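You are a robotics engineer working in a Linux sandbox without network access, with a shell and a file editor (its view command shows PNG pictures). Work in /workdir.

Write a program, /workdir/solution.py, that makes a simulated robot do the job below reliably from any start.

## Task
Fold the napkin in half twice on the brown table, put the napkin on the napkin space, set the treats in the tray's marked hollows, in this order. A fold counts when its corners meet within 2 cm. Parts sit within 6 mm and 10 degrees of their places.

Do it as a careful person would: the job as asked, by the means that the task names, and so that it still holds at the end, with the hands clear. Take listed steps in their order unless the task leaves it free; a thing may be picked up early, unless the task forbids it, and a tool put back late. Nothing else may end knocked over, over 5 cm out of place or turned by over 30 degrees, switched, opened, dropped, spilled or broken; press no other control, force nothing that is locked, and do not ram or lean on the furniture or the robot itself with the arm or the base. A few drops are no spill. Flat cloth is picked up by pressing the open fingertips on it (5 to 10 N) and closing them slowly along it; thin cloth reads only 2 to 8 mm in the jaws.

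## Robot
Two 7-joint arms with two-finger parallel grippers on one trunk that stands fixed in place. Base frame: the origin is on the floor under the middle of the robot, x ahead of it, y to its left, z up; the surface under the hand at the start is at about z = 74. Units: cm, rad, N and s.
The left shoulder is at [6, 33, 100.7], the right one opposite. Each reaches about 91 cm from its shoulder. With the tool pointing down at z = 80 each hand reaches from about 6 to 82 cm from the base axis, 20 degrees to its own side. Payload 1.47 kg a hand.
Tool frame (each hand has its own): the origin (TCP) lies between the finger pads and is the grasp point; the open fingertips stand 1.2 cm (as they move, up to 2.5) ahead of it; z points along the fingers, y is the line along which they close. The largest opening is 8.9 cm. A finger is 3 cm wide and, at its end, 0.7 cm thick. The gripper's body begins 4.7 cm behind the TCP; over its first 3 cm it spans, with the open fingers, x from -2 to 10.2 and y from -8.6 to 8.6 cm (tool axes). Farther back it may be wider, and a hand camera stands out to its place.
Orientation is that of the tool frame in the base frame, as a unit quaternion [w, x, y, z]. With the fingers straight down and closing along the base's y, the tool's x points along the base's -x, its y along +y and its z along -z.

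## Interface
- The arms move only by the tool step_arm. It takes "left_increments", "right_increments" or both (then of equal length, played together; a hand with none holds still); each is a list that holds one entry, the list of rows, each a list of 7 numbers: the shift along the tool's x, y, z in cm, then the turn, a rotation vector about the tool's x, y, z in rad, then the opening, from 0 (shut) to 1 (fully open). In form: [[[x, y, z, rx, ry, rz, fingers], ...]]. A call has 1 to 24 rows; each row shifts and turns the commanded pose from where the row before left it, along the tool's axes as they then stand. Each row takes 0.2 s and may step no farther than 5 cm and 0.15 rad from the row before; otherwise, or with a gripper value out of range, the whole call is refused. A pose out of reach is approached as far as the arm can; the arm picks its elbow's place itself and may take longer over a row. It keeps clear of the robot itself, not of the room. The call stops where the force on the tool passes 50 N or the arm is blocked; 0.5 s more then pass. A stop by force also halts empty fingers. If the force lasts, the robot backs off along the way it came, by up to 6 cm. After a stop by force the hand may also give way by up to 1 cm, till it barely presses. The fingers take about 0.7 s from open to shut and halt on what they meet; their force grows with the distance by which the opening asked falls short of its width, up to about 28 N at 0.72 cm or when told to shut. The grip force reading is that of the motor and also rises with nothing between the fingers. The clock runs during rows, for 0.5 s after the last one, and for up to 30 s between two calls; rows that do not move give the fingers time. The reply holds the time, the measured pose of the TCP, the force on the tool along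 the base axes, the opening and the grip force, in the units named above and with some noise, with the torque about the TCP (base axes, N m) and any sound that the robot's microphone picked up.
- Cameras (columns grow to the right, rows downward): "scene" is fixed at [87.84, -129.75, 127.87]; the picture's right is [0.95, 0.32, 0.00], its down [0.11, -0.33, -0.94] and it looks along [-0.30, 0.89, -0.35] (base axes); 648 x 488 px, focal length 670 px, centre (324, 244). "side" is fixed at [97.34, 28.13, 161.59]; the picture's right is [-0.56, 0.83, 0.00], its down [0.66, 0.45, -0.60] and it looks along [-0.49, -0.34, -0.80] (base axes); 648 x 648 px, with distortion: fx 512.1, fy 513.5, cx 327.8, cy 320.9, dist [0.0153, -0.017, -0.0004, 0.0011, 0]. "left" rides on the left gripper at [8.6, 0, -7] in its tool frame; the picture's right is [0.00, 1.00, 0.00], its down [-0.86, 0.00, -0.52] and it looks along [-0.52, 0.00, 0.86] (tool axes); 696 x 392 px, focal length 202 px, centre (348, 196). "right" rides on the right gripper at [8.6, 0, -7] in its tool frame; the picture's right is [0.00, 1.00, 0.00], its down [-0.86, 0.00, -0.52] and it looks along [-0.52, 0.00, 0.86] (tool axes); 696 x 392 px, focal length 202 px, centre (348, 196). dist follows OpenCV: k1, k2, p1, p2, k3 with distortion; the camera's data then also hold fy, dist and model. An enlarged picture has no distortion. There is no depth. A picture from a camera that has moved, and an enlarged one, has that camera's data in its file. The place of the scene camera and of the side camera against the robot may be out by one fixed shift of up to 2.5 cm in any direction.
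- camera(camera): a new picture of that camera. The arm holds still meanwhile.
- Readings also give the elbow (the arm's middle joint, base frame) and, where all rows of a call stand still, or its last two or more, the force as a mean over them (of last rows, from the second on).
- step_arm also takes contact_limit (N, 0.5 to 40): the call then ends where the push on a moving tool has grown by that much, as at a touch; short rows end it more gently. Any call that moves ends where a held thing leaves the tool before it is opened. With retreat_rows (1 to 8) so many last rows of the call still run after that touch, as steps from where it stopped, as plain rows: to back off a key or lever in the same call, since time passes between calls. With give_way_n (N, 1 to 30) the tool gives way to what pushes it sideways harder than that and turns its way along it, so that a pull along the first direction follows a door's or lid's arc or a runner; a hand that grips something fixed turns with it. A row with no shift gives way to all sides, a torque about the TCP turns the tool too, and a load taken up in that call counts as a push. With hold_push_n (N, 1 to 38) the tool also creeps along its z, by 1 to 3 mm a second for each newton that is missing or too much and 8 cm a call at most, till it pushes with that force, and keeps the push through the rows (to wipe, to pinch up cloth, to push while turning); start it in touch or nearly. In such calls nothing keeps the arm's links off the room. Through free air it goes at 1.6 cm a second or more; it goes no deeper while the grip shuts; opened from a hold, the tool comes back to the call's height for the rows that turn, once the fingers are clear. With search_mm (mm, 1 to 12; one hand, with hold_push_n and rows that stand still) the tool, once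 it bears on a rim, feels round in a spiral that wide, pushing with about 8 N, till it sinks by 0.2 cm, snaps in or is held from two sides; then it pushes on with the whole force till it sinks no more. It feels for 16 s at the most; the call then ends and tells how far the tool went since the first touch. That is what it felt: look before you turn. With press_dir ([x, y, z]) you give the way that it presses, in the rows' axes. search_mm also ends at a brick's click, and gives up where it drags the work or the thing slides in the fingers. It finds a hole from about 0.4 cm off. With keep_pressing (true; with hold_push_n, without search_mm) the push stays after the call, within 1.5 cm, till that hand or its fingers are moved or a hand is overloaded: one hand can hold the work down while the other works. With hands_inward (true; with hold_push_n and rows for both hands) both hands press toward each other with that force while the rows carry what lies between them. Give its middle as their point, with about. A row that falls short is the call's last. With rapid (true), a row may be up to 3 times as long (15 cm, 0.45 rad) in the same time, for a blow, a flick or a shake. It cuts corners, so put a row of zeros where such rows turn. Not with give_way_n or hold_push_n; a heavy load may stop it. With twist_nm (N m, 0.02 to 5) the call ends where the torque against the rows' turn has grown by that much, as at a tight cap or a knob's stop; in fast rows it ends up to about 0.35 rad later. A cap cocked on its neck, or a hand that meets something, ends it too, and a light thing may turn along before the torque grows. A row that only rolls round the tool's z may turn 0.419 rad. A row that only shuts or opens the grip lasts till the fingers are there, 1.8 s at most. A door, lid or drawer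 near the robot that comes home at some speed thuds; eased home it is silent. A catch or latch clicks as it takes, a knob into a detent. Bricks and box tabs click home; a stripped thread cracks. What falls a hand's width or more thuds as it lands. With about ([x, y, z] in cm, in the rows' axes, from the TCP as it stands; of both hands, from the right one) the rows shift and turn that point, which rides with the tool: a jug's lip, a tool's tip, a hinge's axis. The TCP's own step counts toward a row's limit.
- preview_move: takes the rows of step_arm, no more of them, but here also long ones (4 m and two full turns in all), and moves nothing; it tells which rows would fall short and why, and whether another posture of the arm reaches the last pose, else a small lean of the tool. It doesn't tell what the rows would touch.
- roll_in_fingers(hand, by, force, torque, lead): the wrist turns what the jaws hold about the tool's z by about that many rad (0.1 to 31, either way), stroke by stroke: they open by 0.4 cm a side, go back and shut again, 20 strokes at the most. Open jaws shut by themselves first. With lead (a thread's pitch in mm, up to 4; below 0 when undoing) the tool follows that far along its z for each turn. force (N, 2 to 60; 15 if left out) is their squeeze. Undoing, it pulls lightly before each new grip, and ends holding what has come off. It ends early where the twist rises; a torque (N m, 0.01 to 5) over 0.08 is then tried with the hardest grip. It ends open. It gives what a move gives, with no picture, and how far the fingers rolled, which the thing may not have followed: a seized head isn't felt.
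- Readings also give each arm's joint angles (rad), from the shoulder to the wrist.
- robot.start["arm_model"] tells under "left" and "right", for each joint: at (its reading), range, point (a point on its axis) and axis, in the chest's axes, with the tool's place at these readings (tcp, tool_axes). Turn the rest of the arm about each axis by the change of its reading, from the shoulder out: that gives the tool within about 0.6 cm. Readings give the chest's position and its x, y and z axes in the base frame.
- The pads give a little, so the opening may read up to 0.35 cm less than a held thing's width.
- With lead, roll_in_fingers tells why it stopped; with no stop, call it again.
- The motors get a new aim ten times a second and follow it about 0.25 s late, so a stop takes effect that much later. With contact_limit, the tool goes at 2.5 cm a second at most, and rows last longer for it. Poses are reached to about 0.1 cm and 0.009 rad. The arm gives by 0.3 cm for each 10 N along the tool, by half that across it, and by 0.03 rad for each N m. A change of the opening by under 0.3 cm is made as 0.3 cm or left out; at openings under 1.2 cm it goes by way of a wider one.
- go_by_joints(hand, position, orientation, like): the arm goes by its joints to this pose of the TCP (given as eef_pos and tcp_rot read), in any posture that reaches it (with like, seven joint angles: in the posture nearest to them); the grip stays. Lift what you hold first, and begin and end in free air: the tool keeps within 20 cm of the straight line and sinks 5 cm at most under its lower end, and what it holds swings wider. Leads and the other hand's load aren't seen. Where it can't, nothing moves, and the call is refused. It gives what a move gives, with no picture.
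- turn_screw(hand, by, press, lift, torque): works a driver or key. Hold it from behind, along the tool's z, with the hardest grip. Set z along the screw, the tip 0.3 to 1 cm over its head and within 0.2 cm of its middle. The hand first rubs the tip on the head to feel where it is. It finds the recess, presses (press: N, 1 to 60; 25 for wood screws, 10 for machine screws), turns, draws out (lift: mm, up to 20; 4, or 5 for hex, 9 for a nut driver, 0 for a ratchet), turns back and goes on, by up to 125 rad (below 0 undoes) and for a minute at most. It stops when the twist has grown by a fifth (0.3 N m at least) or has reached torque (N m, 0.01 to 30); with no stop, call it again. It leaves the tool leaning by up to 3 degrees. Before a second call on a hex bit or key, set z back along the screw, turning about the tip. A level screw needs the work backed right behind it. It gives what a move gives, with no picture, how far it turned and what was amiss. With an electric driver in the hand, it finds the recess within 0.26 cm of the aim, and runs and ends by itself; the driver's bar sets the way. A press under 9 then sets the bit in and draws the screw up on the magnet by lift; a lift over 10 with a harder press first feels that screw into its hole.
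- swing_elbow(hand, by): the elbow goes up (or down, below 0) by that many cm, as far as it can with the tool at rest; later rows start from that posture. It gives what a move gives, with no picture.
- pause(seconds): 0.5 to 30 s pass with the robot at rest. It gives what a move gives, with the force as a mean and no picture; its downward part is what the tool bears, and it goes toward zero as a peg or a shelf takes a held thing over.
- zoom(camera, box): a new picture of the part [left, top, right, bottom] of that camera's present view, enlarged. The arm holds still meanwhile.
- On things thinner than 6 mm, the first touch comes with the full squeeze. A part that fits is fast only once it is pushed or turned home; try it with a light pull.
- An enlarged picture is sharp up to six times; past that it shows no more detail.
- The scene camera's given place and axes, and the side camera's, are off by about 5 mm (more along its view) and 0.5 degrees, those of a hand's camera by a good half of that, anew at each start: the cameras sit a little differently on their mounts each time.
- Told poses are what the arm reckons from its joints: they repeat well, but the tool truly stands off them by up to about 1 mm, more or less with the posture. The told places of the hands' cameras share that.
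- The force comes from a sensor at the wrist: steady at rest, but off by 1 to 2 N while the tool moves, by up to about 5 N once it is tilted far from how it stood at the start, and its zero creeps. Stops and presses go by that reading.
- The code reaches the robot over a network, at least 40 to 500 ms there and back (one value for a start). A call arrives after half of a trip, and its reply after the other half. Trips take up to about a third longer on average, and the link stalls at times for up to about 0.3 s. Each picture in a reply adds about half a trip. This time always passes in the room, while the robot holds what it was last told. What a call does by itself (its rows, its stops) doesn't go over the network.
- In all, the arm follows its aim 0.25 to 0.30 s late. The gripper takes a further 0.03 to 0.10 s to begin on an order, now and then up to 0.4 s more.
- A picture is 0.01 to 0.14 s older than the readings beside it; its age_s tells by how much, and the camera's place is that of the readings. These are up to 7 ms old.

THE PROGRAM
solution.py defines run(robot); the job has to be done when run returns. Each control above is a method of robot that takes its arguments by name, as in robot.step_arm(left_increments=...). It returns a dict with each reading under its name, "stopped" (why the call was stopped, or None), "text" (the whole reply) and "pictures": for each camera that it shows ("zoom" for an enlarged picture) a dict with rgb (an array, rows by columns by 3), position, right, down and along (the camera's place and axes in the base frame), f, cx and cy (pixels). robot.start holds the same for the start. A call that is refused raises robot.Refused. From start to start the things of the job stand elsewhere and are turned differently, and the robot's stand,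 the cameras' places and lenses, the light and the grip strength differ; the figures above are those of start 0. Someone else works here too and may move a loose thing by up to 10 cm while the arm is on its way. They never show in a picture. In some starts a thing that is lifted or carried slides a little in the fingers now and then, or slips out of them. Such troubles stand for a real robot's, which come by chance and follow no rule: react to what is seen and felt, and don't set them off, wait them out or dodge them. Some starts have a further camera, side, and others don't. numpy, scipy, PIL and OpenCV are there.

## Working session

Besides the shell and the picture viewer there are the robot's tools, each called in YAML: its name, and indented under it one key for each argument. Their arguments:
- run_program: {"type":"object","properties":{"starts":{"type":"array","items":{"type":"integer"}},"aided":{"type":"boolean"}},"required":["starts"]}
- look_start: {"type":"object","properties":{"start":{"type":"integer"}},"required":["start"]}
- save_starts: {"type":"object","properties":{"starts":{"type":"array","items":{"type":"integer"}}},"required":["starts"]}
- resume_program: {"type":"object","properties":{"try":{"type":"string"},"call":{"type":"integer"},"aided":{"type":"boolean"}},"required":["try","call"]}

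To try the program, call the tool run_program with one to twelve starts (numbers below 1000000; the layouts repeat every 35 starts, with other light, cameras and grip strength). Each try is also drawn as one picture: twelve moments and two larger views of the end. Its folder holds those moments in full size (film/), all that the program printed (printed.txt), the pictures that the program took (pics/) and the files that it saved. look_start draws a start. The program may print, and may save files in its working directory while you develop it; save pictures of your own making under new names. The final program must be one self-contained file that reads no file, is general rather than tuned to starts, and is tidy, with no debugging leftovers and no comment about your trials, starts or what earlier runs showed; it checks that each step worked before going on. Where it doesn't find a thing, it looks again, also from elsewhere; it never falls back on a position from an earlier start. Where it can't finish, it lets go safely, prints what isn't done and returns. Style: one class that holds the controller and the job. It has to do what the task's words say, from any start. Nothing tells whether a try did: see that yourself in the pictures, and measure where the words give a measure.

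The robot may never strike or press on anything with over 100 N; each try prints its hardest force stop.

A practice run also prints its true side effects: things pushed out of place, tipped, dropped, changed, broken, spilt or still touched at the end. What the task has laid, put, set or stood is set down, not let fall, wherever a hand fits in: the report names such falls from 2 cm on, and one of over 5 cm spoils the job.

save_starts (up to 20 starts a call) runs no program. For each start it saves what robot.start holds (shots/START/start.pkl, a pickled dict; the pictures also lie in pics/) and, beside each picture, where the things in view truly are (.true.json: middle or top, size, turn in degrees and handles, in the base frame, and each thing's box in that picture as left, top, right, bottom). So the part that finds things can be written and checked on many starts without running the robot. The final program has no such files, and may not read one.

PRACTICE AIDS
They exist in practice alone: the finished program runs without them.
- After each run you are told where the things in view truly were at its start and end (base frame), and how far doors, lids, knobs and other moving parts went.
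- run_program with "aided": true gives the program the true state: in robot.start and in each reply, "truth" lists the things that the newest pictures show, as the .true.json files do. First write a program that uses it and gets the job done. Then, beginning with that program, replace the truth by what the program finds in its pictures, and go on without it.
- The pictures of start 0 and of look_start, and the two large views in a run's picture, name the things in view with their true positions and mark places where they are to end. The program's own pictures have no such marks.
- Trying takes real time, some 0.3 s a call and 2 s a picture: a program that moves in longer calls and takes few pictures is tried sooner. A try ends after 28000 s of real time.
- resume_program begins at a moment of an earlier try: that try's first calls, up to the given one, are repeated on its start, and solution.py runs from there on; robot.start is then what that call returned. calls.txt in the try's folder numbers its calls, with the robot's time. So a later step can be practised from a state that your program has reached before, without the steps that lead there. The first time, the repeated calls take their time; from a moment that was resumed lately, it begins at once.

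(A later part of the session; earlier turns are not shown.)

```bash
cd /workdir && cat src/a_head.py src/b_motion.py
```

```text
"""Fold a napkin twice, lay it on its space in the tray, then set the treats in their hollows."""
import itertools
from collections import namedtuple

import cv2
import numpy as np
from scipy import ndimage, optimize
from scipy.spatial.transform import Rotation

HANDS = ('left', 'right')
UP = np.array([0., 0., 1.])
TABLE = 74.0
FULL_OPENING = 8.89
CAMERA_IN_TOOL = np.array([8.6, 0., -7.])
CLEAR_RAY = np.array([-0.24, 0., 0.97])  # middle of the view that the fingers leave free (tool axes)
REST_POSTURE = np.array([0., 0., 0., 2., 0., 1., 0.])
MOUNT_ERROR = np.array([0.25, 0.25, 0.3, 0.005, 0.005, 0.005])  # usual shift and turn of a hand camera

NAPKIN, PITCH, BAND = 32.0, 6.4, 1.8  # side, and spacing and width of its green bands


class Failed(Exception):
    """A step could not be done."""


def heading(degrees):
    return np.array([np.cos(np.radians(degrees)), np.sin(np.radians(degrees)), 0.])


def bearing(v):
    return np.degrees(np.arctan2(v[1], v[0]))


def wrap(degrees, period=360.):
    return (degrees + period / 2) % period - period / 2


def at(point, z):
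    return np.array([point[0], point[1], z], float)


def apart(a, b):
    return np.hypot(a[0] - b[0], a[1] - b[1])


def turn(axis, degrees):
    return Rotation.from_rotvec(np.asarray(axis) * np.radians(degrees)).as_matrix()


def leaning(toward, degrees):
    """Rotation that tips the hand's body toward a bearing."""
    return turn(heading(toward + 90), degrees)


def pointing_down(camera_side):
    """Tool axes with the fingers straight down and the camera on the given bearing."""
    return np.stack([heading(camera_side), heading(camera_side - 90), -UP], axis=1)


def tip_ahead(opening):
    """How far the fingertips stand ahead of the TCP."""
    return np.interp(opening, [0, 3, 4.5, 6, 7, 8, 8.9], [2.5, 2.47, 2.36, 2.15, 1.9, 1.6, 1.2])


def redness(rgb):
    return (rgb[..., 0] - rgb[..., 1]) / (rgb[..., 0] + rgb[..., 1] + 20)


def plaid(along, across):
    """The napkin's redness at these distances from a crossing of its bands."""
    band = [np.clip(0.5 + 5 * (BAND / 2 - np.abs(wrap(d, PITCH))), 0, 1) for d in (along[:, None], across[None, :])]
    return (0.6 - np.maximum(*band)).astype(np.float32)


def best_match(image, template):
    """Correlation of the template's best fit and the (row, column) of its middle there."""
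    scores = cv2.matchTemplate(np.nan_to_num(image, nan=0.15), template, cv2.TM_CCOEFF_NORMED)
    row, column = np.unravel_index(scores.argmax(), scores.shape)
    scores = np.pad(scores, 1, mode='reflect')
    lines = scores[row:row + 3, column + 1], scores[row + 1, column:column + 3]
    fraction = [0.5 * (a - c) / min(a - 2 * b + c, -1e-6) for a, b, c in lines]
    return scores.max(), np.array([row, column]) + fraction + (np.array(template.shape) - 1) / 2


def place_of(places, index):
    return places[0, 0] + index[0] * (places[1, 0] - places[0, 0]) + index[1] * (places[0, 1] - places[0, 0])


def brightness(rgb):
    return np.log(rgb[..., 1] + rgb[..., 2] + 40)


def warmth(rgb):
    return np.log(np.maximum(rgb[..., 0] - rgb[..., 2], 0) + 40)


def depth_of_colour(rgb):
    return 2 * np.log((rgb[..., 0] + 20) / (rgb[..., 1] + rgb[..., 2] + 40))


def ring(radius, sign=1, centre=(0, 0)):
    """Outline rows (x, y, nx, ny); the normals point inward for sign 1."""
    out = np.array([heading(a)[:2] for a in np.arange(0, 360, 10)])
    return np.c_[centre + radius * out, -sign * out]


def polygon(corners, sign=1):
    """Outline rows of a counter-clockwise polygon."""
    rows = []
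    for a, b in zip(np.array(corners, float), np.roll(corners, -1, axis=0)):
        length = np.linalg.norm(b - a)
        normal = sign * np.array([a[1] - b[1], b[0] - a[0]]) / length
        count = int(np.ceil(length / 0.6))
        rows += [np.r_[a + (b - a) * (n + 0.5) / count, normal] for n in range(count)]
    return np.array(rows)


def rectangle(length, width, sign=1, centre=(0, 0)):
    return polygon(np.array([(-1, -1), (1, -1), (1, 1), (-1, 1)]) * [length / 2, width / 2] + centre, sign)


def placed(local, centre, angle):
    """Points given along and to the left of a bearing, in the base frame."""
    local = np.asarray(local, float)
    return centre + local[..., :1] * heading(angle) + local[..., 1:2] * heading(angle + 90)


def within(point, centre, angle, size):
    return all(abs((at(point, 0) - centre) @ heading(angle + 90 * n)) < size[n] / 2 for n in (0, 1))


# outline, level: what is seen from above and how high it lies; turns: the bearings to try for it
# tint: green's share between blue and red; squeeze: opening asked of the jaws; grip: height of the fingertips
Treat = namedtuple('Treat', 'outline level turns features least tint width squeeze height grip hollow')
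CARROT_SIDE = [(-5.8, 0.9), (-4.6, 1.26), (1.2, 1.15), (4.95, 0.85), (5.9, 0.28)]
CARROT = polygon([(x, -y) for x, y in CARROT_SIDE] + CARROT_SIDE[::-1])
PIE = np.r_[ring(2.13, -1), polygon([heading(36 * n)[:2] * (0.95 if n % 2 else 2.0) for n in range(10)])]
TREATS = {
    'carrot': Treat(CARROT, 1.1, range(0, 360, 6), [warmth], 0.78, (0.2, 0.6), 2.3, 1.5, 2.5, 0.2, (4.43, 0.)),
    'pie': Treat(PIE, 2.7, range(0, 72, 9), [brightness], 0.55, None, 5.4, 4.9, 2.9, 1.25, (9.62, -4.5)),
    'apple': Treat(ring(2.77), 2.6, [0], [redness, depth_of_colour], 0.5, (-0.6, 0.18), 5.5, 4.7, 4.8, 1.3, (17.03, -4.5)),
    'orange': Treat(ring(2.8), 2.2, [0], [warmth, depth_of_colour], 0.55, (0.2, 0.8), 5.5, 4.7, 4.4, 1.25, (17.03, 6.2)),
    'milk': Treat(ring(1.62), 10.2, [0], [redness, depth_of_colour], 0.6, (-0.6, 0.18), 4.8, 4.0, 10.4, 4.0, (9.62, 6.2)),
}
TRAY_TOP, TRAY_FLOOR, TRAY_SIZE = TABLE + 1.8, TABLE + 0.8, (41.3, 23.0)
NAPKIN_SPACE, SPACE_SIDE = (-9.15, 0.), 20.85
TRAY_FRAME = np.r_[rectangle(*TRAY_SIZE), rectangle(SPACE_SIDE, SPACE_SIDE, -1, NAPKIN_SPACE),
                   rectangle(3.2, 14, -1, TREATS['carrot'].hollow)]
HOLLOWS = {name: ring(radius, -1, TREATS[name].hollow)
           for name, radius in (('pie', 2.6), ('apple', 2.4), ('orange', 2.4), ('milk', 2.55))}


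def in_hand_boxes(opening):
    """The room that a hand takes, as (lowest, highest) corners in the tool's axes."""
    return np.array([((-1.5, -opening / 2 - 1.0, -1), (1.5, opening / 2 + 1.0, 2.5)),
                     ((-2, -opening / 2 - 2.5, -4), (2, opening / 2 + 2.5, -1)),
                     ((-2, -8.6, -11), (2, 8.6, -4)),
                     ((2, -3, -13), (10.5, 3, -4.7)),
                     ((-4.5, -6.5, -26), (4.5, 6.5, -7.7))])


def surface(name, centre, angle):
    """Points on the sides and top of a treat whose outline lies at this place."""
    treat = TREATS[name]
    shape = CARROT if name == 'carrot' else ring(treat.width / 2)
    sections = [(1, treat.level), (0.6, treat.height)]
    if name == 'milk':
        sections = [(1, 2), (1, 4), (1, 6), (0.8, 8), (0.7, treat.height)]
    return np.concatenate([placed(size * shape[::2, :2], centre + (z - treat.level) * UP, angle)
                           for size, z in sections])


def clearance(position, axes, opening, obstacles):
    local = ((obstacles - position) @ axes)[:, None]
    low, high = in_hand_boxes(opening).transpose(1, 0, 2)
    return np.linalg.norm(np.maximum(np.maximum(low - local, local - high), 0), axis=2).min(initial=99)


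class TreatTrayJob:
    def __init__(self, robot):
        self.robot = robot
        self.now = robot.start
        self.chest = np.array(robot.start['chest position'], float)
        self.opening = {h: min(FULL_OPENING, robot.start[h + '_grip_width']) for h in HANDS}
        self.mount = {h: np.zeros(6) for h in HANDS}
        self.tray = self.spread = None  # (middle, bearing) of the tray, and of the napkin while it lies open
        self.treats, self.seated = {}, set()

    # ---------------------------------------------------------------- arms

    def call(self, control, **arguments):
        reply = getattr(self.robot, control)(**arguments)
        if 'left_eef_pos' in reply:
            self.now = reply
        return reply

    def pose(self, hand):
        w, x, y, z = self.now[hand + '_tcp_rot']
        return np.array(self.now[hand + '_eef_pos'], float), Rotation.from_quat([x, y, z, w]).as_matrix()

    def width(self, hand):
        return self.now[hand + '_grip_width']

    def shoulder(self, hand):
        return self.chest + self.robot.start['arm_model'][hand]['point'][0]

    def outward(self, hand, point):
        return bearing(point - self.shoulder(hand))

    def spare_reach(self, hand, position, axes):
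        """Length left in the arm at this pose, below zero when it is out of reach."""
        span = position - 24.7 * axes[:, 2] - self.shoulder(hand)
        along = span @ axes[:, 2]
        return 64.9 - np.hypot(along, np.sqrt(span @ span - along ** 2) - 7.6)

    def strain(self, hand, position, axes):
        """By how much a pose is too far from the shoulder or too near to it."""
        wrist = position - 24.7 * axes[:, 2]
        return max(1 - self.spare_reach(hand, position, axes), (27 - apart(wrist, self.shoulder(hand))) / 4, 0)

    def posture(self, hand, position, axes):
        """Joint angles for a pose, with the elbow up and the wrist far from its limits."""
        model = self.robot.start['arm_model'][hand]
        points, directions = np.array(model['point']) + self.chest, np.array(model['axis'], float)
        low, high = np.array(model['range']).T
        angles = REST_POSTURE.copy()
        for step in range(80):
            rotation, shift, joints = np.eye(3), np.zeros(3), []
            for point, axis, change in zip(points, directions, angles - model['at']):
                joints.append((rotation @ point + shift, rotation @ axis))
                local = turn(axis, np.degrees(change))
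                shift, rotation = shift + rotation @ (point - local @ point), rotation @ local
            tcp = rotation @ (self.chest + model['tcp']) + shift
            twist = Rotation.from_matrix(axes @ np.array(model['tool_axes']) @ rotation.T).as_rotvec()
            error = np.r_[(position - tcp) / 30, twist]
            if step >= 40 and np.linalg.norm(error) < 2e-3:
                break
            jacobian = np.array([np.r_[np.cross(a, tcp - p) / 30, a] for p, a in joints]).T
            inverse = jacobian.T @ np.linalg.inv(jacobian @ jacobian.T + 1e-3 * np.eye(6))
            change = inverse @ error
            if step < 40:
                change += 0.3 * (np.eye(7) - inverse @ jacobian) @ (REST_POSTURE - angles)
            angles = np.clip(angles + change / max(1, np.abs(change).max() / 0.4), low + 0.08, high - 0.08)
        return angles

    def follow(self, waypoints, step=4.0, **options):
        """Move through waypoints {hand: (position, axes, opening or None)}; True if the last was reached."""
        last = {h: self.pose(h) for h in waypoints[0]}
        rows = {h: [] for h in last}
        for waypoint in waypoints:
            twists = {h: Rotation.from_matrix(last[h][1].T @ waypoint[h][1]).as_rotvec() for h in last}
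            count = int(np.ceil(max(max(np.linalg.norm(waypoint[h][0] - last[h][0]) / step,
                                        np.linalg.norm(twists[h]) / 0.14, 0.5) for h in last)))
            for hand, (position, axes, opening) in waypoint.items():
                if opening is not None:
                    self.opening[hand] = opening
                shift, frame = (position - last[hand][0]) / count, last[hand][1]
                for _ in range(count):
                    row = np.r_[frame.T @ shift, twists[hand] / count, self.opening[hand] / FULL_OPENING]
                    rows[hand].append(row.tolist())
                    frame = frame @ Rotation.from_rotvec(twists[hand] / count).as_matrix()
                last[hand] = position, axes
        for first in range(0, len(rows[hand]), 24):
            increments = {h + '_increments': [rows[h][first:first + 24]] for h in rows}
            if self.call('step_arm', **increments, **options)['stopped']:
                return False
        return all(self.is_at(h, *last[h]) for h in last)

    def is_at(self, hand, position, axes):
        here, frame = self.pose(hand)
        return np.linalg.norm(here - position) < 0.6 and Rotation.from_matrix(frame.T @ axes).magnitude() < 0.05

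    def move(self, hand, position, axes=None, opening=None, **options):
        axes = self.pose(hand)[1] if axes is None else axes
        return self.follow([{hand: (position, axes, opening)}], **options)

    def travel(self, hand, position, axes, opening=None):
        """Bring an empty hand to a pose in free air, in a good posture."""
        here, frame = self.pose(hand)
        if here[2] < TABLE + 19:
            self.move(hand, at(here, TABLE + 20))
        high = at(position, max(position[2], TABLE + 20))
        x, y, z, w = Rotation.from_matrix(axes).as_quat().tolist()
        try:
            self.call('go_by_joints', hand=hand, position=high.tolist(), orientation=[w, x, y, z],
                      like=self.posture(hand, high, axes).tolist())
        except self.robot.Refused:
            self.move(hand, high, axes)
        if opening is None and self.is_at(hand, position, axes):
            return True
        return self.follow([{hand: (high, axes, opening)}, {hand: (position, axes, None)}])

    def park(self, hand):
        side = 1 if hand == 'left' else -1
        self.travel(hand, self.shoulder(hand) + [36, 14 * side, 10], pointing_down(20 * side), FULL_OPENING)
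```

```bash
cd /workdir && cat exp/s1.py
```

```text
import sys; sys.path.insert(0,'/workdir')
from dev import *
# class, w2, tilt2
V=[(c,w,t) for w,t in[(8.89,0),(8.89,35),(8,25),(7,20),(6,20),(7,45)] for c in(1,-1)]
H=('left','right')
def fold1(d,cl):
    w=4.6; t1=30
    c=np.array(d.nap()['own_corners']); M=c.mean(0)
    u=c[0]+c[3]-c[1]-c[2]; phi=np.degrees(np.arctan2(u[1],u[0]))
    P=pair(at(M,92),phi,14,0,True)
    for h in H: d.joints(h,*P[h][:2])
    d.both([pair(at(M,z),phi,14,0,True) for z in(79,74.6)],w/8.89)
    d.ws=d.press(H,w); Lh=16-w/2; p1=20; e=dirv(p1+90*cl); pts=laypts(np.array([46,15.4 if cl>0 else 20,74])+e*5.3,e,Lh,zend=74.8+t1*.012)
    pts=pts+[pts[-1]+e*t1*.02]
    L=[pair(at(M,pts[0][2]),phi,14,0,True)]+[pair(at(M+(pts[0]-M)*f,pts[0][2]),phi+(p1-phi)*f,14,0,True) for f in np.linspace(0,1,9)[1:]]
    d.both(L,step=2.5)
    F=lambda p,t,g=None:pairt(p,p1,14,0,True,e,t,g)
    d.both([F(p,t) for p,t in zip(pts[1:],np.interp(range(len(pts)-1),[1,len(pts)-3],[0,t1]))],step=2.5)
    d.both(release(F,pts[-1],e,t1))
    d.snap('open',M+[0,0,3]); c=d.oc
    u=c[0]+c[3]-c[1]-c[2]; p2=np.degrees(np.arctan2(u[1],u[0]))+90
    d.both([{'left':(d.pose('left')[0]+[0,8,0],d.pose('left')[1],None),'right':(d.pose('right')[0]+[0,-16,0],d.pose('right')[1],None)}])
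    return c.mean(0)+dirv(p2)*7.7*cl,p2
def run(robot):
    d=Dev(robot); d.setup(); v=V[(d.start_no()-9)//35]; cl,w2,t2=v; ex,half,tau=4,6.2,10
    M,p2=fold1(d,cl)
    d.both([pair(at(M,88),p2,12,tau),pair(at(M,80),p2,half,tau),pair(at(M,74.8-2.5+ext(w2)+(2.5-ext(w2))*.3),p2,half,tau)],w2/8.89,turn=.15); d.show('pre2')
    d.ws+=d.press(H,w2,n=14); d.snap('pinch',M,12)
    e=dirv(p2+90); Lh=16-w2/2; pts=laypts(M+e*(13-w2/2),e,Lh,zend=75.5)
    pts=[p-e*(ex-2) for p in pts]+[pts[-1],pts[-1]-UP*(.5-t2*.01)]
    d.both([pair(p,p2,half,tau) for p in [at(M,pts[0][2]),pts[0]]],step=2.5); d.snap('hang2',pts[0]-UP*7,14)
    F=lambda p,t,g=None:pairt(p,p2,half,tau,False,e,t,g)
    d.both([F(p,t) for p,t in zip(pts[1:],np.interp(range(len(pts)-1),[1,len(pts)-4],[0,t2]))],step=2.); d.snap('laid2',pts[-1]-e*4,14)
    d.both(release(F,pts[-1],e,t2))
    d.snap('open2',pts[-1]-e*4,14); s2=spread(d.oc); K=np.array(d.ctr)
    d.both([F(at(K,80),0,0),F(at(K+e*2,77),0),F(at(K+e*3,74.9),0)],step=3); d.both([F(at(K+e*10,74.9),0),F(at(K+e*11,84),0)],step=1.5)
    d.snap('flat',K+e*2,14)
    print(v,d.ws,'fold2',s2,'flat',spread(d.oc),'real %.0f'%(time.time()-d.t0))
```

```bash
cd /workdir && cat dev.py ana.py mont.py build.py exp/devbase.py
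```

```text
import time, pickle, json
def log(*a):
    with open('log.txt','a') as f: print(*a,file=f)
import numpy as np, cv2
from scipy.spatial.transform import Rotation as Rot
DOWN=np.diag([-1.,1,-1])
def rot(yaw=0,pitch=0):
    return Rot.from_euler('z',yaw,degrees=True).as_matrix()@DOWN@Rot.from_euler('y',pitch,degrees=True).as_matrix()
class Dev:
    def __init__(s,robot):
        s.r=robot; s.last=robot.start; s.n=0
        s.grip={h:min(1,s.last[h+'_grip_width']/8.89) for h in('left','right')}
    def pose(s,h):
        q=s.last[h+'_tcp_rot']
        return np.array(s.last[h+'_eef_pos'],float),Rot.from_quat([*q[1:],q[0]]).as_matrix()
    def call(s,name,**k):
        t=time.time(); r=getattr(s.r,name)(**k)
        if 'left_eef_pos' in r: s.last=r
        s.dt=time.time()-t
        if r.get('stopped'): log('STOPPED',name,r['stopped'],r['text'][:300].replace('\n',' | '))
        return r
    def show(s,tag,hands=('left','right')):
        r=s.last
        log(tag,'t=%.1f'%r['time_s'],'dt=%.1f'%s.dt,r['stopped'],list(r.get('pictures',{})),*[f"\n   {h} {r[h+'_eef_pos']} F{r[h+'_ft_force']} w{r[h+'_grip_width']} gf{r[h+'_finger_force']} q{np.round(r[h+'_joint angles'],2).tolist()}" for h in hands])
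    def nap(s):
        for t in (s.last.get('truth') or {}).get('things',[]) if isinstance(s.last.get('truth'),dict) else (s.last.get('truth') or []):
            if t['name']=='napkin': return t
    def path(s,paths,step=4.,turn=.13,**k):
        # paths: hand -> list of (p,R,g); equal lengths
        rows={h:[] for h in paths}; cur={h:(*s.pose(h),s.grip[h]) for h in paths}
        for i in range(len(next(iter(paths.values())))):
            n=1
            for h in paths:
                p,R,g=paths[h][i]; p0,R0,g0=cur[h]
                n=max(n,int(np.ceil(np.linalg.norm(p-p0)/step)),int(np.ceil(Rot.from_matrix(R0.T@R).magnitude()/turn)))
            for h in paths:
                p,R,g=paths[h][i]; p0,R0,g0=cur[h]; g=g0 if g is None else g
                rv=Rot.from_matrix(R0.T@R).as_rotvec()/n; Rc=R0
                for j in range(n):
                    rows[h].append([*map(float,Rc.T@(np.array(p)-p0)/n),*map(float,rv),float(g)]); Rc=Rc@Rot.from_rotvec(rv).as_matrix()
                cur[h]=(np.array(p,float),R,g); s.grip[h]=g
        N=len(next(iter(rows.values())))
        for a in range(0,N,24):
            r=s.call('step_arm',**{h+'_increments':[rows[h][a:a+24]] for h in rows},**k)
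            if r['stopped']: break
        for h in paths:
            err=np.linalg.norm(s.pose(h)[0]-cur[h][0]); ang=Rot.from_matrix(s.pose(h)[1].T@cur[h][1]).magnitude()
            if err>.6 or ang>.05: log('SHORT',h,round(err,1),round(ang,2),N,r['text'][:260].replace('\n',' | '))
        return r
    def go(s,h,p,R=None,g=None,**k):
        return s.path({h:[(np.array(p,float),s.pose(h)[1] if R is None else R,g)]},**k)
    def save(s,name,pic):
        pickle.dump(pic,open(name+'.pkl','wb'))
    def start_no(s):
        import os,re
        return int(re.search(r'start(\d+)',os.getcwd()).group(1))
    def arms(s):
        from kin import Arm
        m=s.r.start.get('arm_model') or pickle.load(open('/workdir/shots/9/start.pkl','rb'))['arm_model']
        return {h:Arm(m[h],np.array(s.r.start['chest position'])) for h in('left','right')}
    def joints(s,h,p,R):
        q,e=s.arms()[h].ik(np.array(p,float),R,[0,0,0,2,0,1,0],rest=np.array([0,0,0,2,0,1,0.]))
        x=Rot.from_matrix(R).as_quat()
        return s.call('go_by_joints',hand=h,position=[float(v) for v in p],orientation=[float(v) for v in (x[3],*x[:3])],like=q.tolist())
    def snap(s,tag,c,rad=24,cam='scene'):
        P=s.cams[cam]; H,W=P['rgb'].shape[:2]
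        v=np.array(c,float)-P['position']; z=v@P['along']; u=P['cx']+P['f']*(v@P['right'])/z; w=P['cy']+P['f']*(v@P['down'])/z
        a=P['f']*rad/z; b=a*.75
        r=s.r.zoom(camera=cam,box=[int(max(0,u-a)),int(max(0,w-b)),int(min(W,u+a)),int(min(H,w+b))])
        im=cv2.resize(r['pictures']['zoom']['rgb'][...,::-1],(400,300),interpolation=cv2.INTER_AREA)
        cv2.putText(im,tag,(4,16),0,.55,(255,255,0),2); s.sheet.append(im)
        ims=s.sheet+[im*0]*(-len(s.sheet)%4)
        cv2.imwrite('sheet.png',np.vstack([np.hstack(ims[i:i+4]) for i in range(0,len(ims),4)]))
        n=[t for t in r.get('truth',[]) if t['name']=='napkin']
        if n:
            c=np.array(n[0]['own_corners']); s.oc=c; s.ctr=n[0]['centre']
            log(tag,'t=%.1f'%s.last['time_s'],'real %.0f'%(time.time()-s.t0),c.tolist(),'top',n[0]['top_z'],'open',n[0]['lies_open'],'ctr',n[0]['centre'])
    def setup(s):
        s.cams=pickle.load(open(s.r.start['pictures'],'rb')) if 0 else s.r.start['pictures']; s.sheet=[]; s.t0=time.time()
        if 'scene' not in s.cams: s.cams={'scene':s.r.camera(camera='scene')['pictures']['scene']}
    def pinch(s,hands,push=7,n=8):
        k={h+'_increments':[[[0,0,0,0,0,0,s.grip[h]]]*3+[[0,0,0,0,0,0,float(g)] for g in np.linspace(s.grip[h],0,n+1)[1:]]+[[0]*7]*2] for h in hands}
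        s.call('step_arm',hold_push_n=push,**k)
        for h in hands: s.grip[h]=0
        s.show('pinch',hands)

    def pinch2(s,spec,push=7,n=8,stay=1.):
        # spec: hand -> (G, dvec, w, R): inner finger at G, stays there
        s.path({h:[(np.r_[(G-dv*w/2)[:2],82],R,w/8.89),(np.r_[(G-dv*w/2)[:2],77.1],R,None)] for h,(G,dv,w,R) in spec.items()})
        k={}
        for h,(G,dv,w,R) in spec.items():
            sh=R.T@dv*w/2/n*stay
            k[h+'_increments']=[[[0,0,0,0,0,0,s.grip[h]]]*4+[[*map(float,sh),0,0,0,float(g)] for g in np.linspace(s.grip[h],0,n+1)[1:]]+[[0]*7]*2]
            s.grip[h]=0
        s.call('step_arm',hold_push_n=push,**k); s.show('pinch',list(spec))
        return [s.last[h+'_grip_width'] for h in spec]
def facing(dv,xdir):
    y=np.array(dv,float); z=np.array([0,0,-1.]); x=np.cross(y,z)
    if x@xdir<0: x,y=-x,-y
    return np.stack([x,y,z],1)
def unit(v):
    v=np.array(v,float); v[2]=0; return v/np.linalg.norm(v)
UP=np.array([0,0,1.])
def arc(p0,p1,R,H,tilt,n=14,zend=.5,z0=74.05):
    e=unit(p1-p0); ax=np.cross(UP,e); out=[]
    for t in np.linspace(0,np.pi,n+1)[1:]:
        f=.25*(1-np.cos(t))+.5*t/np.pi
        p=p0+(p1-p0)*f; p[2]=z0+zend*f+H*np.sin(t)
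        Ri=Rot.from_rotvec(ax*np.radians(tilt)*min(1,1.3*f)).as_matrix()@R
        out.append((p-2.5*Ri[:,2],Ri,None))
    return out
def handsnap(s,tag,h,box=(228,130,468,310)):
    r=s.r.zoom(camera=h,box=list(box))
    im=cv2.resize(r['pictures']['zoom']['rgb'][...,::-1],(400,300),interpolation=cv2.INTER_AREA)
    cv2.putText(im,tag,(4,16),0,.55,(255,255,0),2); s.sheet.append(im)
    ims=s.sheet+[im*0]*(-len(s.sheet)%4)
    cv2.imwrite('sheet.png',np.vstack([np.hstack(ims[i:i+4]) for i in range(0,len(ims),4)]))
Dev.handsnap=handsnap
def lay(tip0,end,e,R,Lh,tilt=0,extra=2.,zend=74.7,n=8):
    # tip0: present tip; end: final tip xy; e: laying direction
    ax=np.cross(UP,e); a=np.r_[end[:2],74]-e*(Lh+extra+2)
    pts=[(np.r_[tip0[:2],74+Lh+3],0),(a+UP*(Lh+2.5),0),(a+e*2+UP*(Lh-.3),0)]
    for f in np.linspace(0,1,n+1)[1:]:
        pts.append((a+e*(2+(Lh+extra)*(1-(1-f)**1.4))+UP*((Lh-.3)*(1-f)+(zend-74)*f),f))
    out=[]
    for p,f in pts:
        Ri=Rot.from_rotvec(ax*np.radians(tilt)*f).as_matrix()@R
        out.append((p-2.5*Ri[:,2],Ri,None))
    return out
def gaps(c,pairs): return [np.round(c[a]-c[b],1).tolist() for a,b in pairs]
def dirv(a): return np.array([np.cos(np.radians(a)),np.sin(np.radians(a)),0])
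def pair(M,phi,half,tau,inward=False,pitch=0,e=None):
    # tip poses of both hands on a crease with middle M, direction phi (right->left)
    u=dirv(phi); n=np.cross(UP,u); out={}
    for h,s in(('left',1),('right',-1)):
        R=facing(n,u*(s if not(inward and h=='right') else -s))
        R=Rot.from_rotvec(n*np.radians(tau)*s).as_matrix()@R
        p=np.array(M,float)+u*s*half
        out[h]=(p-2.5*R[:,2]+UP*1.5*np.sin(np.radians(tau)),R,None)
    return out
def laypts(end,e,Lh,extra=2.,zend=74.7,n=8):
    a=np.r_[end[:2],74]-e*(Lh+extra+2)
    pts=[a+UP*(Lh+2.5),a+e*2+UP*(Lh-.3)]
    for f in np.linspace(0,1,n+1)[1:]:
        pts.append(a+e*(2+(Lh+extra)*(1-(1-f)**1.4))+UP*((Lh-.3)*(1-f)+(zend-74)*f))
    return pts
def both(s,L,g=None,**k):
    return s.path({h:[(x[h][0],x[h][1],g if x[h][2] is None else x[h][2]) for x in L] for h in L[0]},**k)
def press(s,hands,w,push=7,n=8,to=0,pre=4):
    k={h+'_increments':[[[0,0,0,0,0,0,s.grip[h]]]*pre+[[0,0,0,0,0,0,float(g)] for g in np.linspace(s.grip[h],to/8.89,n+1)[1:]]+[[0,0,0,0,0,0,to/8.89]]*2] for h in hands}
    for h in hands: s.grip[h]=to/8.89
    s.call('step_arm',hold_push_n=push,**k); s.show('pinch',hands)
    return [s.last[h+'_grip_width'] for h in hands]
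Dev.both=both; Dev.press=press
def withg(x,g): return {h:(v[0],v[1],g) for h,v in x.items()}
def at(M,z): return np.r_[np.array(M)[:2],z]
def spread(c): return round(max(np.linalg.norm(a-b) for a in c for b in c),1)
def ext(w): return np.interp(w,[0,3,4.5,6,7,8,8.9],[2.5,2.47,2.36,2.15,1.9,1.6,1.2])
def variant(V):
    import os,fcntl
    with open('/workdir/counter.txt','r+') as f:
        fcntl.flock(f,fcntl.LOCK_EX); n=int(f.read() or 0); f.seek(0); f.write(str(n+1)); f.truncate()
    return V[n%len(V)]
def tilted(p,e,tilt,xdir,w=0,roll=0):
    # tool leaning toward +e by tilt; p = inner face edge of the outer finger's tip
    R=facing(e,xdir); R=Rot.from_rotvec(np.cross(UP,e)*np.radians(tilt)).as_matrix()@R
    y=R[:,1]*np.sign(R[:,1]@e)
    return (np.array(p,float)-y*w/2-R[:,2]*ext(w),R,w/8.89)

def pairt(M,phi,half,tau,inward,e,tilt,g=None):
    u=dirv(phi); n=np.cross(UP,u); out={}; T=Rot.from_rotvec(np.cross(UP,e)*np.radians(tilt)).as_matrix()
    for h,s in(('left',1),('right',-1)):
        R=facing(n,u*(s if not(inward and h=='right') else -s))
        R=T@Rot.from_rotvec(n*np.radians(tau)*s).as_matrix()@R
        out[h]=(np.array(M,float)+u*s*half-2.5*R[:,2]+UP*1.5*np.sin(np.radians(tau)),R,g)
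    return out
def release(F,p,e,tilt):
    if tilt<1: return [F(p,0,g) for g in(.15,.3,.45,.45)]+[F(p+e*2+UP*1.5,0,None),F(p+e*3+UP*12,0,None)]
    b=e*np.sin(np.radians(tilt))+UP*np.cos(np.radians(tilt))
    return [F(p,tilt,g) for g in(.16,.2,.2)]+[F(p+b*k+e*k*.25,tilt,None) for k in(1.5,3,4.5)]+[F(p+b*4.5+e+UP*9,0,None)]
def scoop2(p,phi,half,tau,e,tilt,w):
    # p: inner face edge of the lower fingertips
    out={}
    for h,(q,R,g) in pairt(p,phi,half,tau,False,e,tilt).items():
        y=R[:,1]*np.sign(R[:,1]@e); out[h]=(q+R[:,2]*(2.5-ext(w))-y*w/2,R,w/8.89)
    return out
import sys,glob,re,numpy as np
pre=sys.argv[1]; tags=dict(t.split(':') for t in sys.argv[2].split(','))
for r in sorted(glob.glob(f'runs/{pre}_start*'),key=lambda x:int(x.split('start')[1])):
    print(r.split('start')[1]); seen=set()
    for l in open(r+'/log.txt'):
        m=re.match(r'(\w+) t=\S+ real \d+ (\[\[.*?\]\]) top (\S+) open (\S+) ctr (\[.*\])',l)
        if not m or m[1] not in tags or m[1] in seen: continue
        seen.add(m[1]); c=np.array(eval(m[2])); a=np.radians(float(tags[m[1]])); B=np.array([[np.cos(a),np.sin(a),0],[-np.sin(a),np.cos(a),0],[0,0,1]])
        k=(c-c.mean(0))@B.T
        print('  %-7s'%m[1],' | '.join(' '.join('%5.1f'%x for x in k[:,i]) for i in range(3)),' spread %.1f'%max(np.linalg.norm(p-q) for p in c for q in c),'top',m[3],'open',m[4])
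import sys,glob,cv2,numpy as np,re
pre=sys.argv[1]; sel=list(map(int,sys.argv[2].split(','))); sc=float(sys.argv[3]) if len(sys.argv)>3 else 1; per=int(sys.argv[4]) if len(sys.argv)>4 else 1
rows=[]
for r in sorted(glob.glob(f'runs/{pre}_start*'),key=lambda x:int(x.split('start')[1])):
    if len(sys.argv)>5 and r.split('start')[1] not in sys.argv[5].split(','): continue
    im=cv2.imread(r+'/sheet.png')
    if im is None: continue
    cells=[im[y:y+300,x:x+400] for y in range(0,im.shape[0],300) for x in range(0,1600,400)]
    cells=[c for c in cells if c.any()]
    row=np.hstack([cells[i] if -len(cells)<=i<len(cells) else cells[0]*0 for i in sel]); cv2.putText(row,r.split('start')[1],(4,290),0,.9,(0,255,255),2); rows.append(row)
rows+=[rows[0]*0]*(-len(rows)%per)
M=np.vstack([np.hstack(rows[i:i+per]) for i in range(0,len(rows),per)])
cv2.imwrite('v/m.png',cv2.resize(M,None,fx=sc,fy=sc,interpolation=cv2.INTER_AREA))
import sys,glob
core=''.join(open(f).read() for f in sorted(glob.glob('/workdir/src/*.py')))
open('/workdir/core.py','w').write(core)
tail=open('/workdir/exp/devbase.py').read()+open(sys.argv[1]).read() if len(sys.argv)>1 else ''
open('/workdir/solution.py','w').write(core+tail)

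import pickle,time,traceback,os,re
np.set_printoptions(precision=2,suppress=True,linewidth=200,legacy='1.25')
def fmt(x):
    if isinstance(x,(float,np.floating)): return '%.2f'%x
    if isinstance(x,(tuple,list)): return '('+' '.join(map(fmt,x))+')'
    return str(x).replace('\n',' | ')
TN=dict(milk='small milk bottle',pie='mince pie',orange='small orange',apple='small apple',carrot='carrot',tray='wooden treat tray',napkin='napkin')
class Dev(TreatTrayJob):
    def __init__(s,robot):
        super().__init__(robot); s.T={}; s.t0=time.time(); s.sheet=[]; s.start_no=int(re.search(r'start(\d+)',os.getcwd()).group(1)); s.eat(robot.start); s.n=0
    def eat(s,r):
        for t in r.get('truth') or []:
            k={v:k for k,v in TN.items()}.get(t['name'])
            if k: s.T[k]=t
    def note(s,*a):
        with open('log.txt','a') as f: print('%d|%.0f'%(s.n,s.now['time_s']),*map(fmt,a),file=f)
    def call(s,c,**k):
        s.n+=1
        try: r=super().call(c,**k)
        except s.robot.Refused as e: s.note('REFUSED',c,str(e)[:200]); raise
        s.eat(r)
        if r.get('stopped') and 'contact_limit' not in k: s.note('STOPPED',c,r['stopped'],r['text'][:200])
        if c=='zoom' and k['camera'] in HANDS:
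            with open('cams.txt','a') as f: print(s.n,k['camera'],*s.mount[k['camera']],file=f)
        return r
    def follow(s,w,*a,**k):
        ok=super().follow(w,*a,**k)
        if not ok and not s.now['stopped']: s.note('SHORT',{h:(s.pose(h)[0]-w[-1][h][0]).round(1) for h in w[-1]},s.now['text'][:200])
        return ok
    def snapshot(s,tag,c,rad=24,cam='scene'):
        P=s.robot.start['pictures'][cam]; H,W=P['rgb'].shape[:2]
        v=np.array(c,float)-P['position']; z=v@P['along']; u=P['cx']+P['f']*(v@P['right'])/z; w=P['cy']+P['f']*(v@P['down'])/z
        a=P['f']*rad/z; b=a*.75
        r=s.call('zoom',camera=cam,box=[int(np.clip(u-a,0,W-20)),int(np.clip(w-b,0,H-20)),int(np.clip(u+a,20,W)),int(np.clip(w+b,20,H))])
        im=cv2.resize(r['pictures']['zoom']['rgb'][...,::-1],(400,300),interpolation=cv2.INTER_AREA)
        cv2.putText(im,tag,(4,16),0,.55,(255,255,0),2); s.sheet.append(im)
        ims=s.sheet+[im*0]*(-len(s.sheet)%4)
        cv2.imwrite('sheet.png',np.vstack([np.hstack(ims[i:i+4]) for i in range(0,len(ims),4)]))
    def report_treats(s):
        out=[]
        if 'tray' not in s.T: return ''
        for n in TREATS:
            t=s.T[n]; h=placed(TREATS[n].hollow,np.array(s.T['tray']['centre']),s.tray[1])
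            out.append('%s %.2f z%.1f t%s'%(n[:3],apart(t['centre'],h),t['centre'][2],t['tilt']))
        return ' '.join(out)
def guarded(f):
    def run(robot):
        j=Dev(robot)
        try: f(j)
        except Exception as e:
            j.note(traceback.format_exc()); print('EXC',repr(e)[:100])
    return run
```

```bash
cd /workdir && cat src/c_camera.py src/d_napkin_vision.py src/e_thing_vision.py src/f_survey.py
```

```text
    # ------------------------------------------------------------- cameras

    def projection(self, picture, mount=None):
        """3 x 4 camera matrix of a hand's picture, with the camera's mounting error taken out."""
        mount = self.mount[picture['hand']] if mount is None else mount
        told = np.array([picture['right'], picture['down'], picture['along']])
        axes = Rotation.from_rotvec(mount[3:]).as_matrix() @ told
        lens = np.array([[picture['f'], 0, picture['cx'] - 0.5], [0, picture['f'], picture['cy'] - 0.5], [0, 0, 1]])
        return lens @ np.c_[axes, -axes @ (picture['position'] + told.T @ mount[:3])]

    def pixels(self, picture, points, mount=None):
        matrix = self.projection(picture, mount)
        seen = np.asarray(points) @ matrix[:, :3].T + matrix[:, 3]
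        return seen[..., :2] / seen[..., 2:]

    def on_plane(self, picture, pixels, z):
        matrix = self.projection(picture)
        inverse = np.linalg.inv(matrix[:, :3])
        eye = -inverse @ matrix[:, 3]
        pixels = np.asarray(pixels, float)
        rays = np.concatenate([pixels, np.ones_like(pixels[..., :1])], axis=-1) @ inverse.T
        return eye + rays * (z - eye[2]) / rays[..., 2:]

    def shoot(self, hand, target, radius):
        """Enlarged picture of a ball of this radius round the target, from where the hand is."""
        position, axes = self.pose(hand)
        corners = target + radius * np.array([heading(a) for a in range(0, 360, 30)])
        x, y, z = ((corners - position) @ axes - CAMERA_IN_TOOL).T
        depth = np.maximum(0.856 * z - 0.517 * x, 1)
        lens = self.robot.start['pictures'][hand]
        size = np.array(lens['rgb'].shape[1::-1])
        seen = lens['f'] * np.c_[y, -0.856 * x - 0.517 * z] / depth[:, None] + [lens['cx'], lens['cy']]
        low, high = np.clip(seen.min(0), 0, size), np.clip(seen.max(0), 0, size)
        extent = size * np.clip(np.max((high - low) / size), 1 / 6, 1)
        low = np.clip((low + high - extent) / 2, 0, size - extent)
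        reply = self.call('zoom', camera=hand, box=np.r_[low, low + extent].round().astype(int).tolist())
        return dict(reply['pictures']['zoom'], hand=hand)

    def viewpoint(self, hand, target, distance, swing=0.):
        """Pose from which the camera sees the target; swing turns the camera round from the far side."""
        out = self.outward(hand, target)
        overhead = leaning(out + swing + 180, 14) @ pointing_down(out + swing)
        for lean in range(0, 50, 4):
            axes = leaning(out + 180, lean) @ overhead
            position = target - axes @ (distance * CLEAR_RAY + CAMERA_IN_TOOL)
            if self.spare_reach(hand, position, axes) > 2:
                break
        return position, axes

    def look(self, hand, target, radius, distance, swing=0.):
        self.travel(hand, *self.viewpoint(hand, target, distance, swing))
        return self.shoot(hand, target, radius)

    def sample(self, picture, points, blur=0.):
        """Colours at a 2-D array of places, smoothed over about blur cm; NaN outside the picture."""
        image = picture['rgb'].astype(np.float32)
        sigma = blur * picture['f'] / np.linalg.norm(points.reshape(-1, 3).mean(0) - picture['position'])
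        if sigma > 0.3:
            image = cv2.GaussianBlur(image, (0, 0), sigma)
        return cv2.remap(image, self.pixels(picture, points).astype(np.float32), None, cv2.INTER_LINEAR,
                         borderValue=(np.nan,) * 3)

    def top_view(self, picture, centre, angle, half, scale):
        """The picture laid flat on the centre's level: rows run along the bearing, columns to its left."""
        along, across = (np.arange(-round(h * scale), round(h * scale) + 1) / scale for h in half)
        places = centre + along[:, None, None] * heading(angle) + across[None, :, None] * heading(angle + 90)
        return self.sample(picture, places, 0.4 / scale), places

    # ------------------------------------------------------ seeing the napkin

    def find_spread_napkin(self, picture, near, radius):
        """Middle and bearing of the open napkin, or None."""
        steps = np.arange(-17, 17.1, 0.4)
        template = plaid(steps, steps)
        template[np.abs(steps) > NAPKIN / 2] = template[:, np.abs(steps) > NAPKIN / 2] = 0.2
        fits = []
        for angle in np.arange(-45, 45, 2.):
            view, places = self.top_view(picture, at(near, TABLE), angle, (radius + 17,) * 2, 2.5)
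            score, index = best_match(redness(view), template)
            fits.append((score, place_of(places, index), angle))
        score, middle, angle = max(fits, key=lambda fit: fit[0])
        return (middle, angle) if score > 0.55 else None

    def crossing(self, picture, near, angle, slack=1.3):
        """The crossing of two bands that lies near a place, on that place's level, or None."""
        steps = np.arange(-2, 2.01, 0.1)
        view, places = self.top_view(picture, near, angle, (2 + slack,) * 2, 10)
        score, index = best_match(redness(view), plaid(steps, steps))
        found = place_of(places, index)
        whole = not np.isnan(view[tuple(slice(max(0, round(i) - 18), round(i) + 19) for i in index)]).any()
        return found if score > 0.7 and whole and np.abs(index / 10 - 2 - slack).max() < slack - 0.05 else None

    def calibrate(self, hand, pictures, middle, angle):
        """Find how a hand's camera truly sits on its mount, from several views of the plaid."""
        grid = np.array([middle + PITCH * (i * heading(angle) + k * heading(angle + 90))
                         for i in range(-2, 3) for k in range(-2, 3)])
        sightings = []
        for picture in pictures:
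            found = [self.crossing(picture, place, angle) for place in grid]
            seen = [n for n, place in enumerate(found) if place is not None]
            if len(seen) >= 6:
                sightings.append((picture, seen, self.pixels(picture, [found[n] for n in seen])))

        def residuals(values):
            mount, offsets = values[:6] * MOUNT_ERROR, values[6:].reshape(-1, 3)
            parts = [values[:6], (offsets / [20, 20, 0.05]).ravel()]
            for picture, seen, pixels in sightings:
                weight = np.linalg.norm(picture['position'] - middle) / picture['f'] / 0.03
                parts.append((self.pixels(picture, (grid + offsets)[seen], mount) - pixels).ravel() * weight)
            return np.concatenate(parts)

        fit = optimize.least_squares(residuals, np.zeros(6 + grid.size), method='lm')
        fit = optimize.least_squares(residuals, fit.x, loss='soft_l1', x_scale='jac', max_nfev=30)
        if len(sightings) < 3 or np.median(np.abs(fit.fun)) > 2 or np.abs(fit.x[:6]).max() > 5:
            return False
        self.mount[hand] = fit.x[:6] * MOUNT_ERROR
        return True

    # -------------------------------------------- seeing the tray and treats

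    def candidates(self, picture, outline, feature, near, radius, angles):
        """Likely (score, centre, bearing) of an outline within a radius of a place, the best first."""
        scale = 3
        reach = int(np.ceil(np.linalg.norm(outline[:, :2], axis=1).max() * scale)) + 1
        view, places = self.top_view(picture, near, 0, (radius + reach / scale,) * 2, scale)
        slope = np.stack([ndimage.gaussian_filter(feature(view), 0.9, order=o, truncate=3) for o in ((1, 0), (0, 1))], -1)
        slope = np.nan_to_num(slope / np.sqrt((slope ** 2).sum(-1, keepdims=True) + (0.15 / scale) ** 2))
        scores = []
        for angle in angles:
            kernel = np.zeros((2 * reach + 1, 2 * reach + 1, 2), np.float32)
            cells = np.round(placed(outline, 0, angle)[:, :2] * scale).astype(int) + reach
            np.add.at(kernel, tuple(cells.T), placed(outline[:, 2:], 0, angle)[:, :2] / len(outline))
            scores.append(cv2.matchTemplate(slope.astype(np.float32), kernel, cv2.TM_CCORR))
        best, turned = np.max(scores, axis=0), np.argmax(scores, axis=0)
        peaks = np.argwhere((best == ndimage.maximum_filter(best, 2 * scale + 1)) & (best > 0.25))
        found = [(best[r, c], places[r + reach, c + reach], angles[turned[r, c]]) for r, c in peaks]
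        return sorted(found, key=lambda one: -one[0])[:40]

    def snap(self, picture, outline, feature, centre, angle):
        """Fit an outline to the edges near it; gives the share of it that is seen, the centre and the bearing."""
        leverage = outline[:, 0] * outline[:, 3] - outline[:, 1] * outline[:, 2]
        for span in (0.7, 0.4, 0.3):
            offsets = np.arange(-span, span + 0.01, 0.025)
            normals = placed(outline[:, 2:], 0, angle)
            lines = placed(outline, centre, angle)[:, None] + offsets[:, None] * normals[:, None]
            rise = np.gradient(feature(self.sample(picture, lines, 0.06)), 0.025, axis=1)
            in_view = max(np.isfinite(rise).all(1).sum(), 0.6 * len(outline))
            rise = ndimage.gaussian_filter1d(np.nan_to_num(rise), 2, axis=1)
            gaps, strength = offsets[rise.argmax(1)], np.clip(rise.max(1) / 0.6, 0, 1) ** 2
            effect = np.c_[normals[:, :2], leverage, np.ones(len(outline))]
            change, weight = np.zeros(4), strength
            for tolerance in (0.4, 0.2, 0.1, 0.07, 0.07):
                change = np.linalg.solve(effect.T * weight @ effect + 0.05 * np.eye(4), effect.T * weight @ gaps)
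                weight = strength / (1 + ((gaps - effect @ change) / tolerance) ** 2)
            centre, angle = centre + at(change, 0), angle + np.degrees(change[2])
        seen = (np.abs(gaps - effect @ change) < 0.15) & (strength > 0.15)
        return seen.sum() / in_view * (abs(change[3]) < 0.2), centre, angle

    def find_tray(self, picture, near, radius):
        """Enter the tray's place if the picture shows it; the treats that sit in it go along."""
        outline = np.concatenate([TRAY_FRAME] + [HOLLOWS[name] for name in HOLLOWS if name not in self.seated])
        angles = self.tray[1] + np.arange(-36, 37, 2.) if self.tray else np.arange(0, 360, 2.)
        found = self.candidates(picture, outline, brightness, at(near, TRAY_TOP), radius, angles)
        fits = [self.snap(picture, outline, brightness, centre, angle + flip)
                for _, centre, angle in found[:3] for flip in ((0,) if self.tray else (0, 180))]
        share, *tray = max(fits, key=lambda fit: fit[0], default=(0,))
        self.note('tray', share, self.tray and tray and (tray[0] - self.tray[0], tray[1] - self.tray[1]))
        if share > 0.5:
            self.tray = tuple(tray)
            for name in self.seated:
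                self.treats[name] = self.hollow(name, TRAY_FLOOR + TREATS[name].level), self.tray[1] + 90
        return share > 0.5

    def looks_like(self, picture, name, centre, angle):
        """Whether the colours within a found outline are those of the treat."""
        treat = TREATS[name]
        if name == 'pie':
            star, filling = ([centre + r * heading(angle + a + 72 * n) for n in range(5)] for r, a in ((0.8, 0), (1.6, 36)))
            light, dark = np.median(self.sample(picture, np.array([star, filling]))[..., 1], axis=1)
            return dark < 0.62 * light
        if name == 'milk':
            red, green, blue = self.sample(picture, placed(ring(2.2)[None], centre - 5.2 * UP, 0))[0].T
            if np.mean((blue > 0.55 * red) & (green > 0.7 * red) & (green > 70)) < 0.4:
                return False
        inside = placed(np.array([0.35, 0.55, 0.75])[:, None, None] * treat.outline[:, :2], centre, angle)
        red, green, blue = self.sample(picture, inside).T
        if name == 'orange' and np.percentile(red, 10) < 0.55 * np.median(red):
            return False
        tint = (green - blue) / np.maximum(red - blue, 1)
        return np.mean((red > 1.6 * blue) & (treat.tint[0] < tint) & (tint < treat.tint[1])) > 0.55

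    def find_treat(self, picture, name, near, radius, floor=TABLE, allowed=lambda place: True):
        """(centre, bearing) of a treat that stands on the given floor near a place, or None."""
        treat, fits = TREATS[name], []
        near = at(near, floor + treat.level)
        for feature in treat.features:
            found = self.candidates(picture, treat.outline, feature, near, radius, treat.turns)
            for score, centre, angle in [one for one in found if one[0] > treat.least and allowed(one[1])][:6]:
                if self.looks_like(picture, name, centre, angle):
                    share, centre, angle = self.snap(picture, treat.outline, feature, centre, angle)
                    if share > 0.65:
                        fits.append((score + share, centre, angle))
        return max(fits, key=lambda fit: fit[0])[1:] if fits else None

    def on_tray(self, point):
        return within(point, *self.tray, TRAY_SIZE)

    def on_bare_table(self, point):
        return not self.on_tray(point) and not (self.spread and within(point, *self.spread, (NAPKIN, NAPKIN)))

    def note_treats(self, picture, near):
        """Enter the treats that a wide view shows on the bare table; gives their names."""
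        found = {name: self.find_treat(picture, name, near, 45, allowed=self.on_bare_table)
                 for name in TREATS if name not in self.seated}
        found = {name: place for name, place in found.items() if place}
        self.treats.update(found)
        return set(found)

    # ---------------------------------------------------------- looking round

    def survey(self):
        """Find the napkin, the tray and the treats, and calibrate both hand cameras on the napkin."""
        self.park('right')
        for x, y in (52, 22), (45, 40), (62, 5), (45, -5):
            left_view = self.look('left', np.array([x, y, TABLE]), 30, 56)
            napkin = self.find_spread_napkin(left_view, (x, y), 28)
            if napkin:
                break
        else:
            raise Failed('I cannot find the napkin')
        for hand in HANDS:
            if hand == 'right':
                self.park('left')
            for attempt in range(3):
                middle, angle = napkin
                sideways = heading(self.outward(hand, middle) + 90)
                views = []
                for shift, distance, swing in (-7, 42, -90), (0, 30, 0), (7, 42, 90), (-8, 48, 20):
                    self.travel(hand, *self.viewpoint(hand, middle + shift * sideways, distance + 2 * attempt, swing))
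                    views.append(self.shoot(hand, middle, 19))
                if self.calibrate(hand, views, middle, angle):
                    break
                napkin = self.find_spread_napkin(self.look(hand, middle, 30, 50), middle, 15) or napkin
        for x, y in (52, -25), (45, -45), (45, -5), (65, -25):
            right_view = self.look('right', np.array([x, y, TABLE]), 30, 56)
            if self.find_tray(right_view, (x, y), 32):
                break
        else:
            raise Failed('I cannot find the tray')
        self.spread = napkin
        self.note_treats(right_view, (x + 10, y))
        self.refresh(list(TREATS))

    def view_tray(self, along=0., distance=44):
        """Look at the tray afresh, aiming this far along it from its middle; gives the picture."""
        for farther, swing in (0, 0), (10, 40), (14, -40):
            target = placed((along, 0), *self.tray)
            view = self.look('right', target, 0.6 * (distance + farther), distance + farther, swing)
            if self.find_tray(view, self.tray[0], 12 + farther):
                return view
        raise Failed('I cannot find the tray any more')

    def hollow(self, name, z):
        return at(placed(TREATS[name].hollow, *self.tray), z)

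    def obstacles(self, but=None):
        return np.concatenate([np.zeros((0, 3))] + [surface(name, *place) for name, place in self.treats.items()
                                                    if name != but])
```

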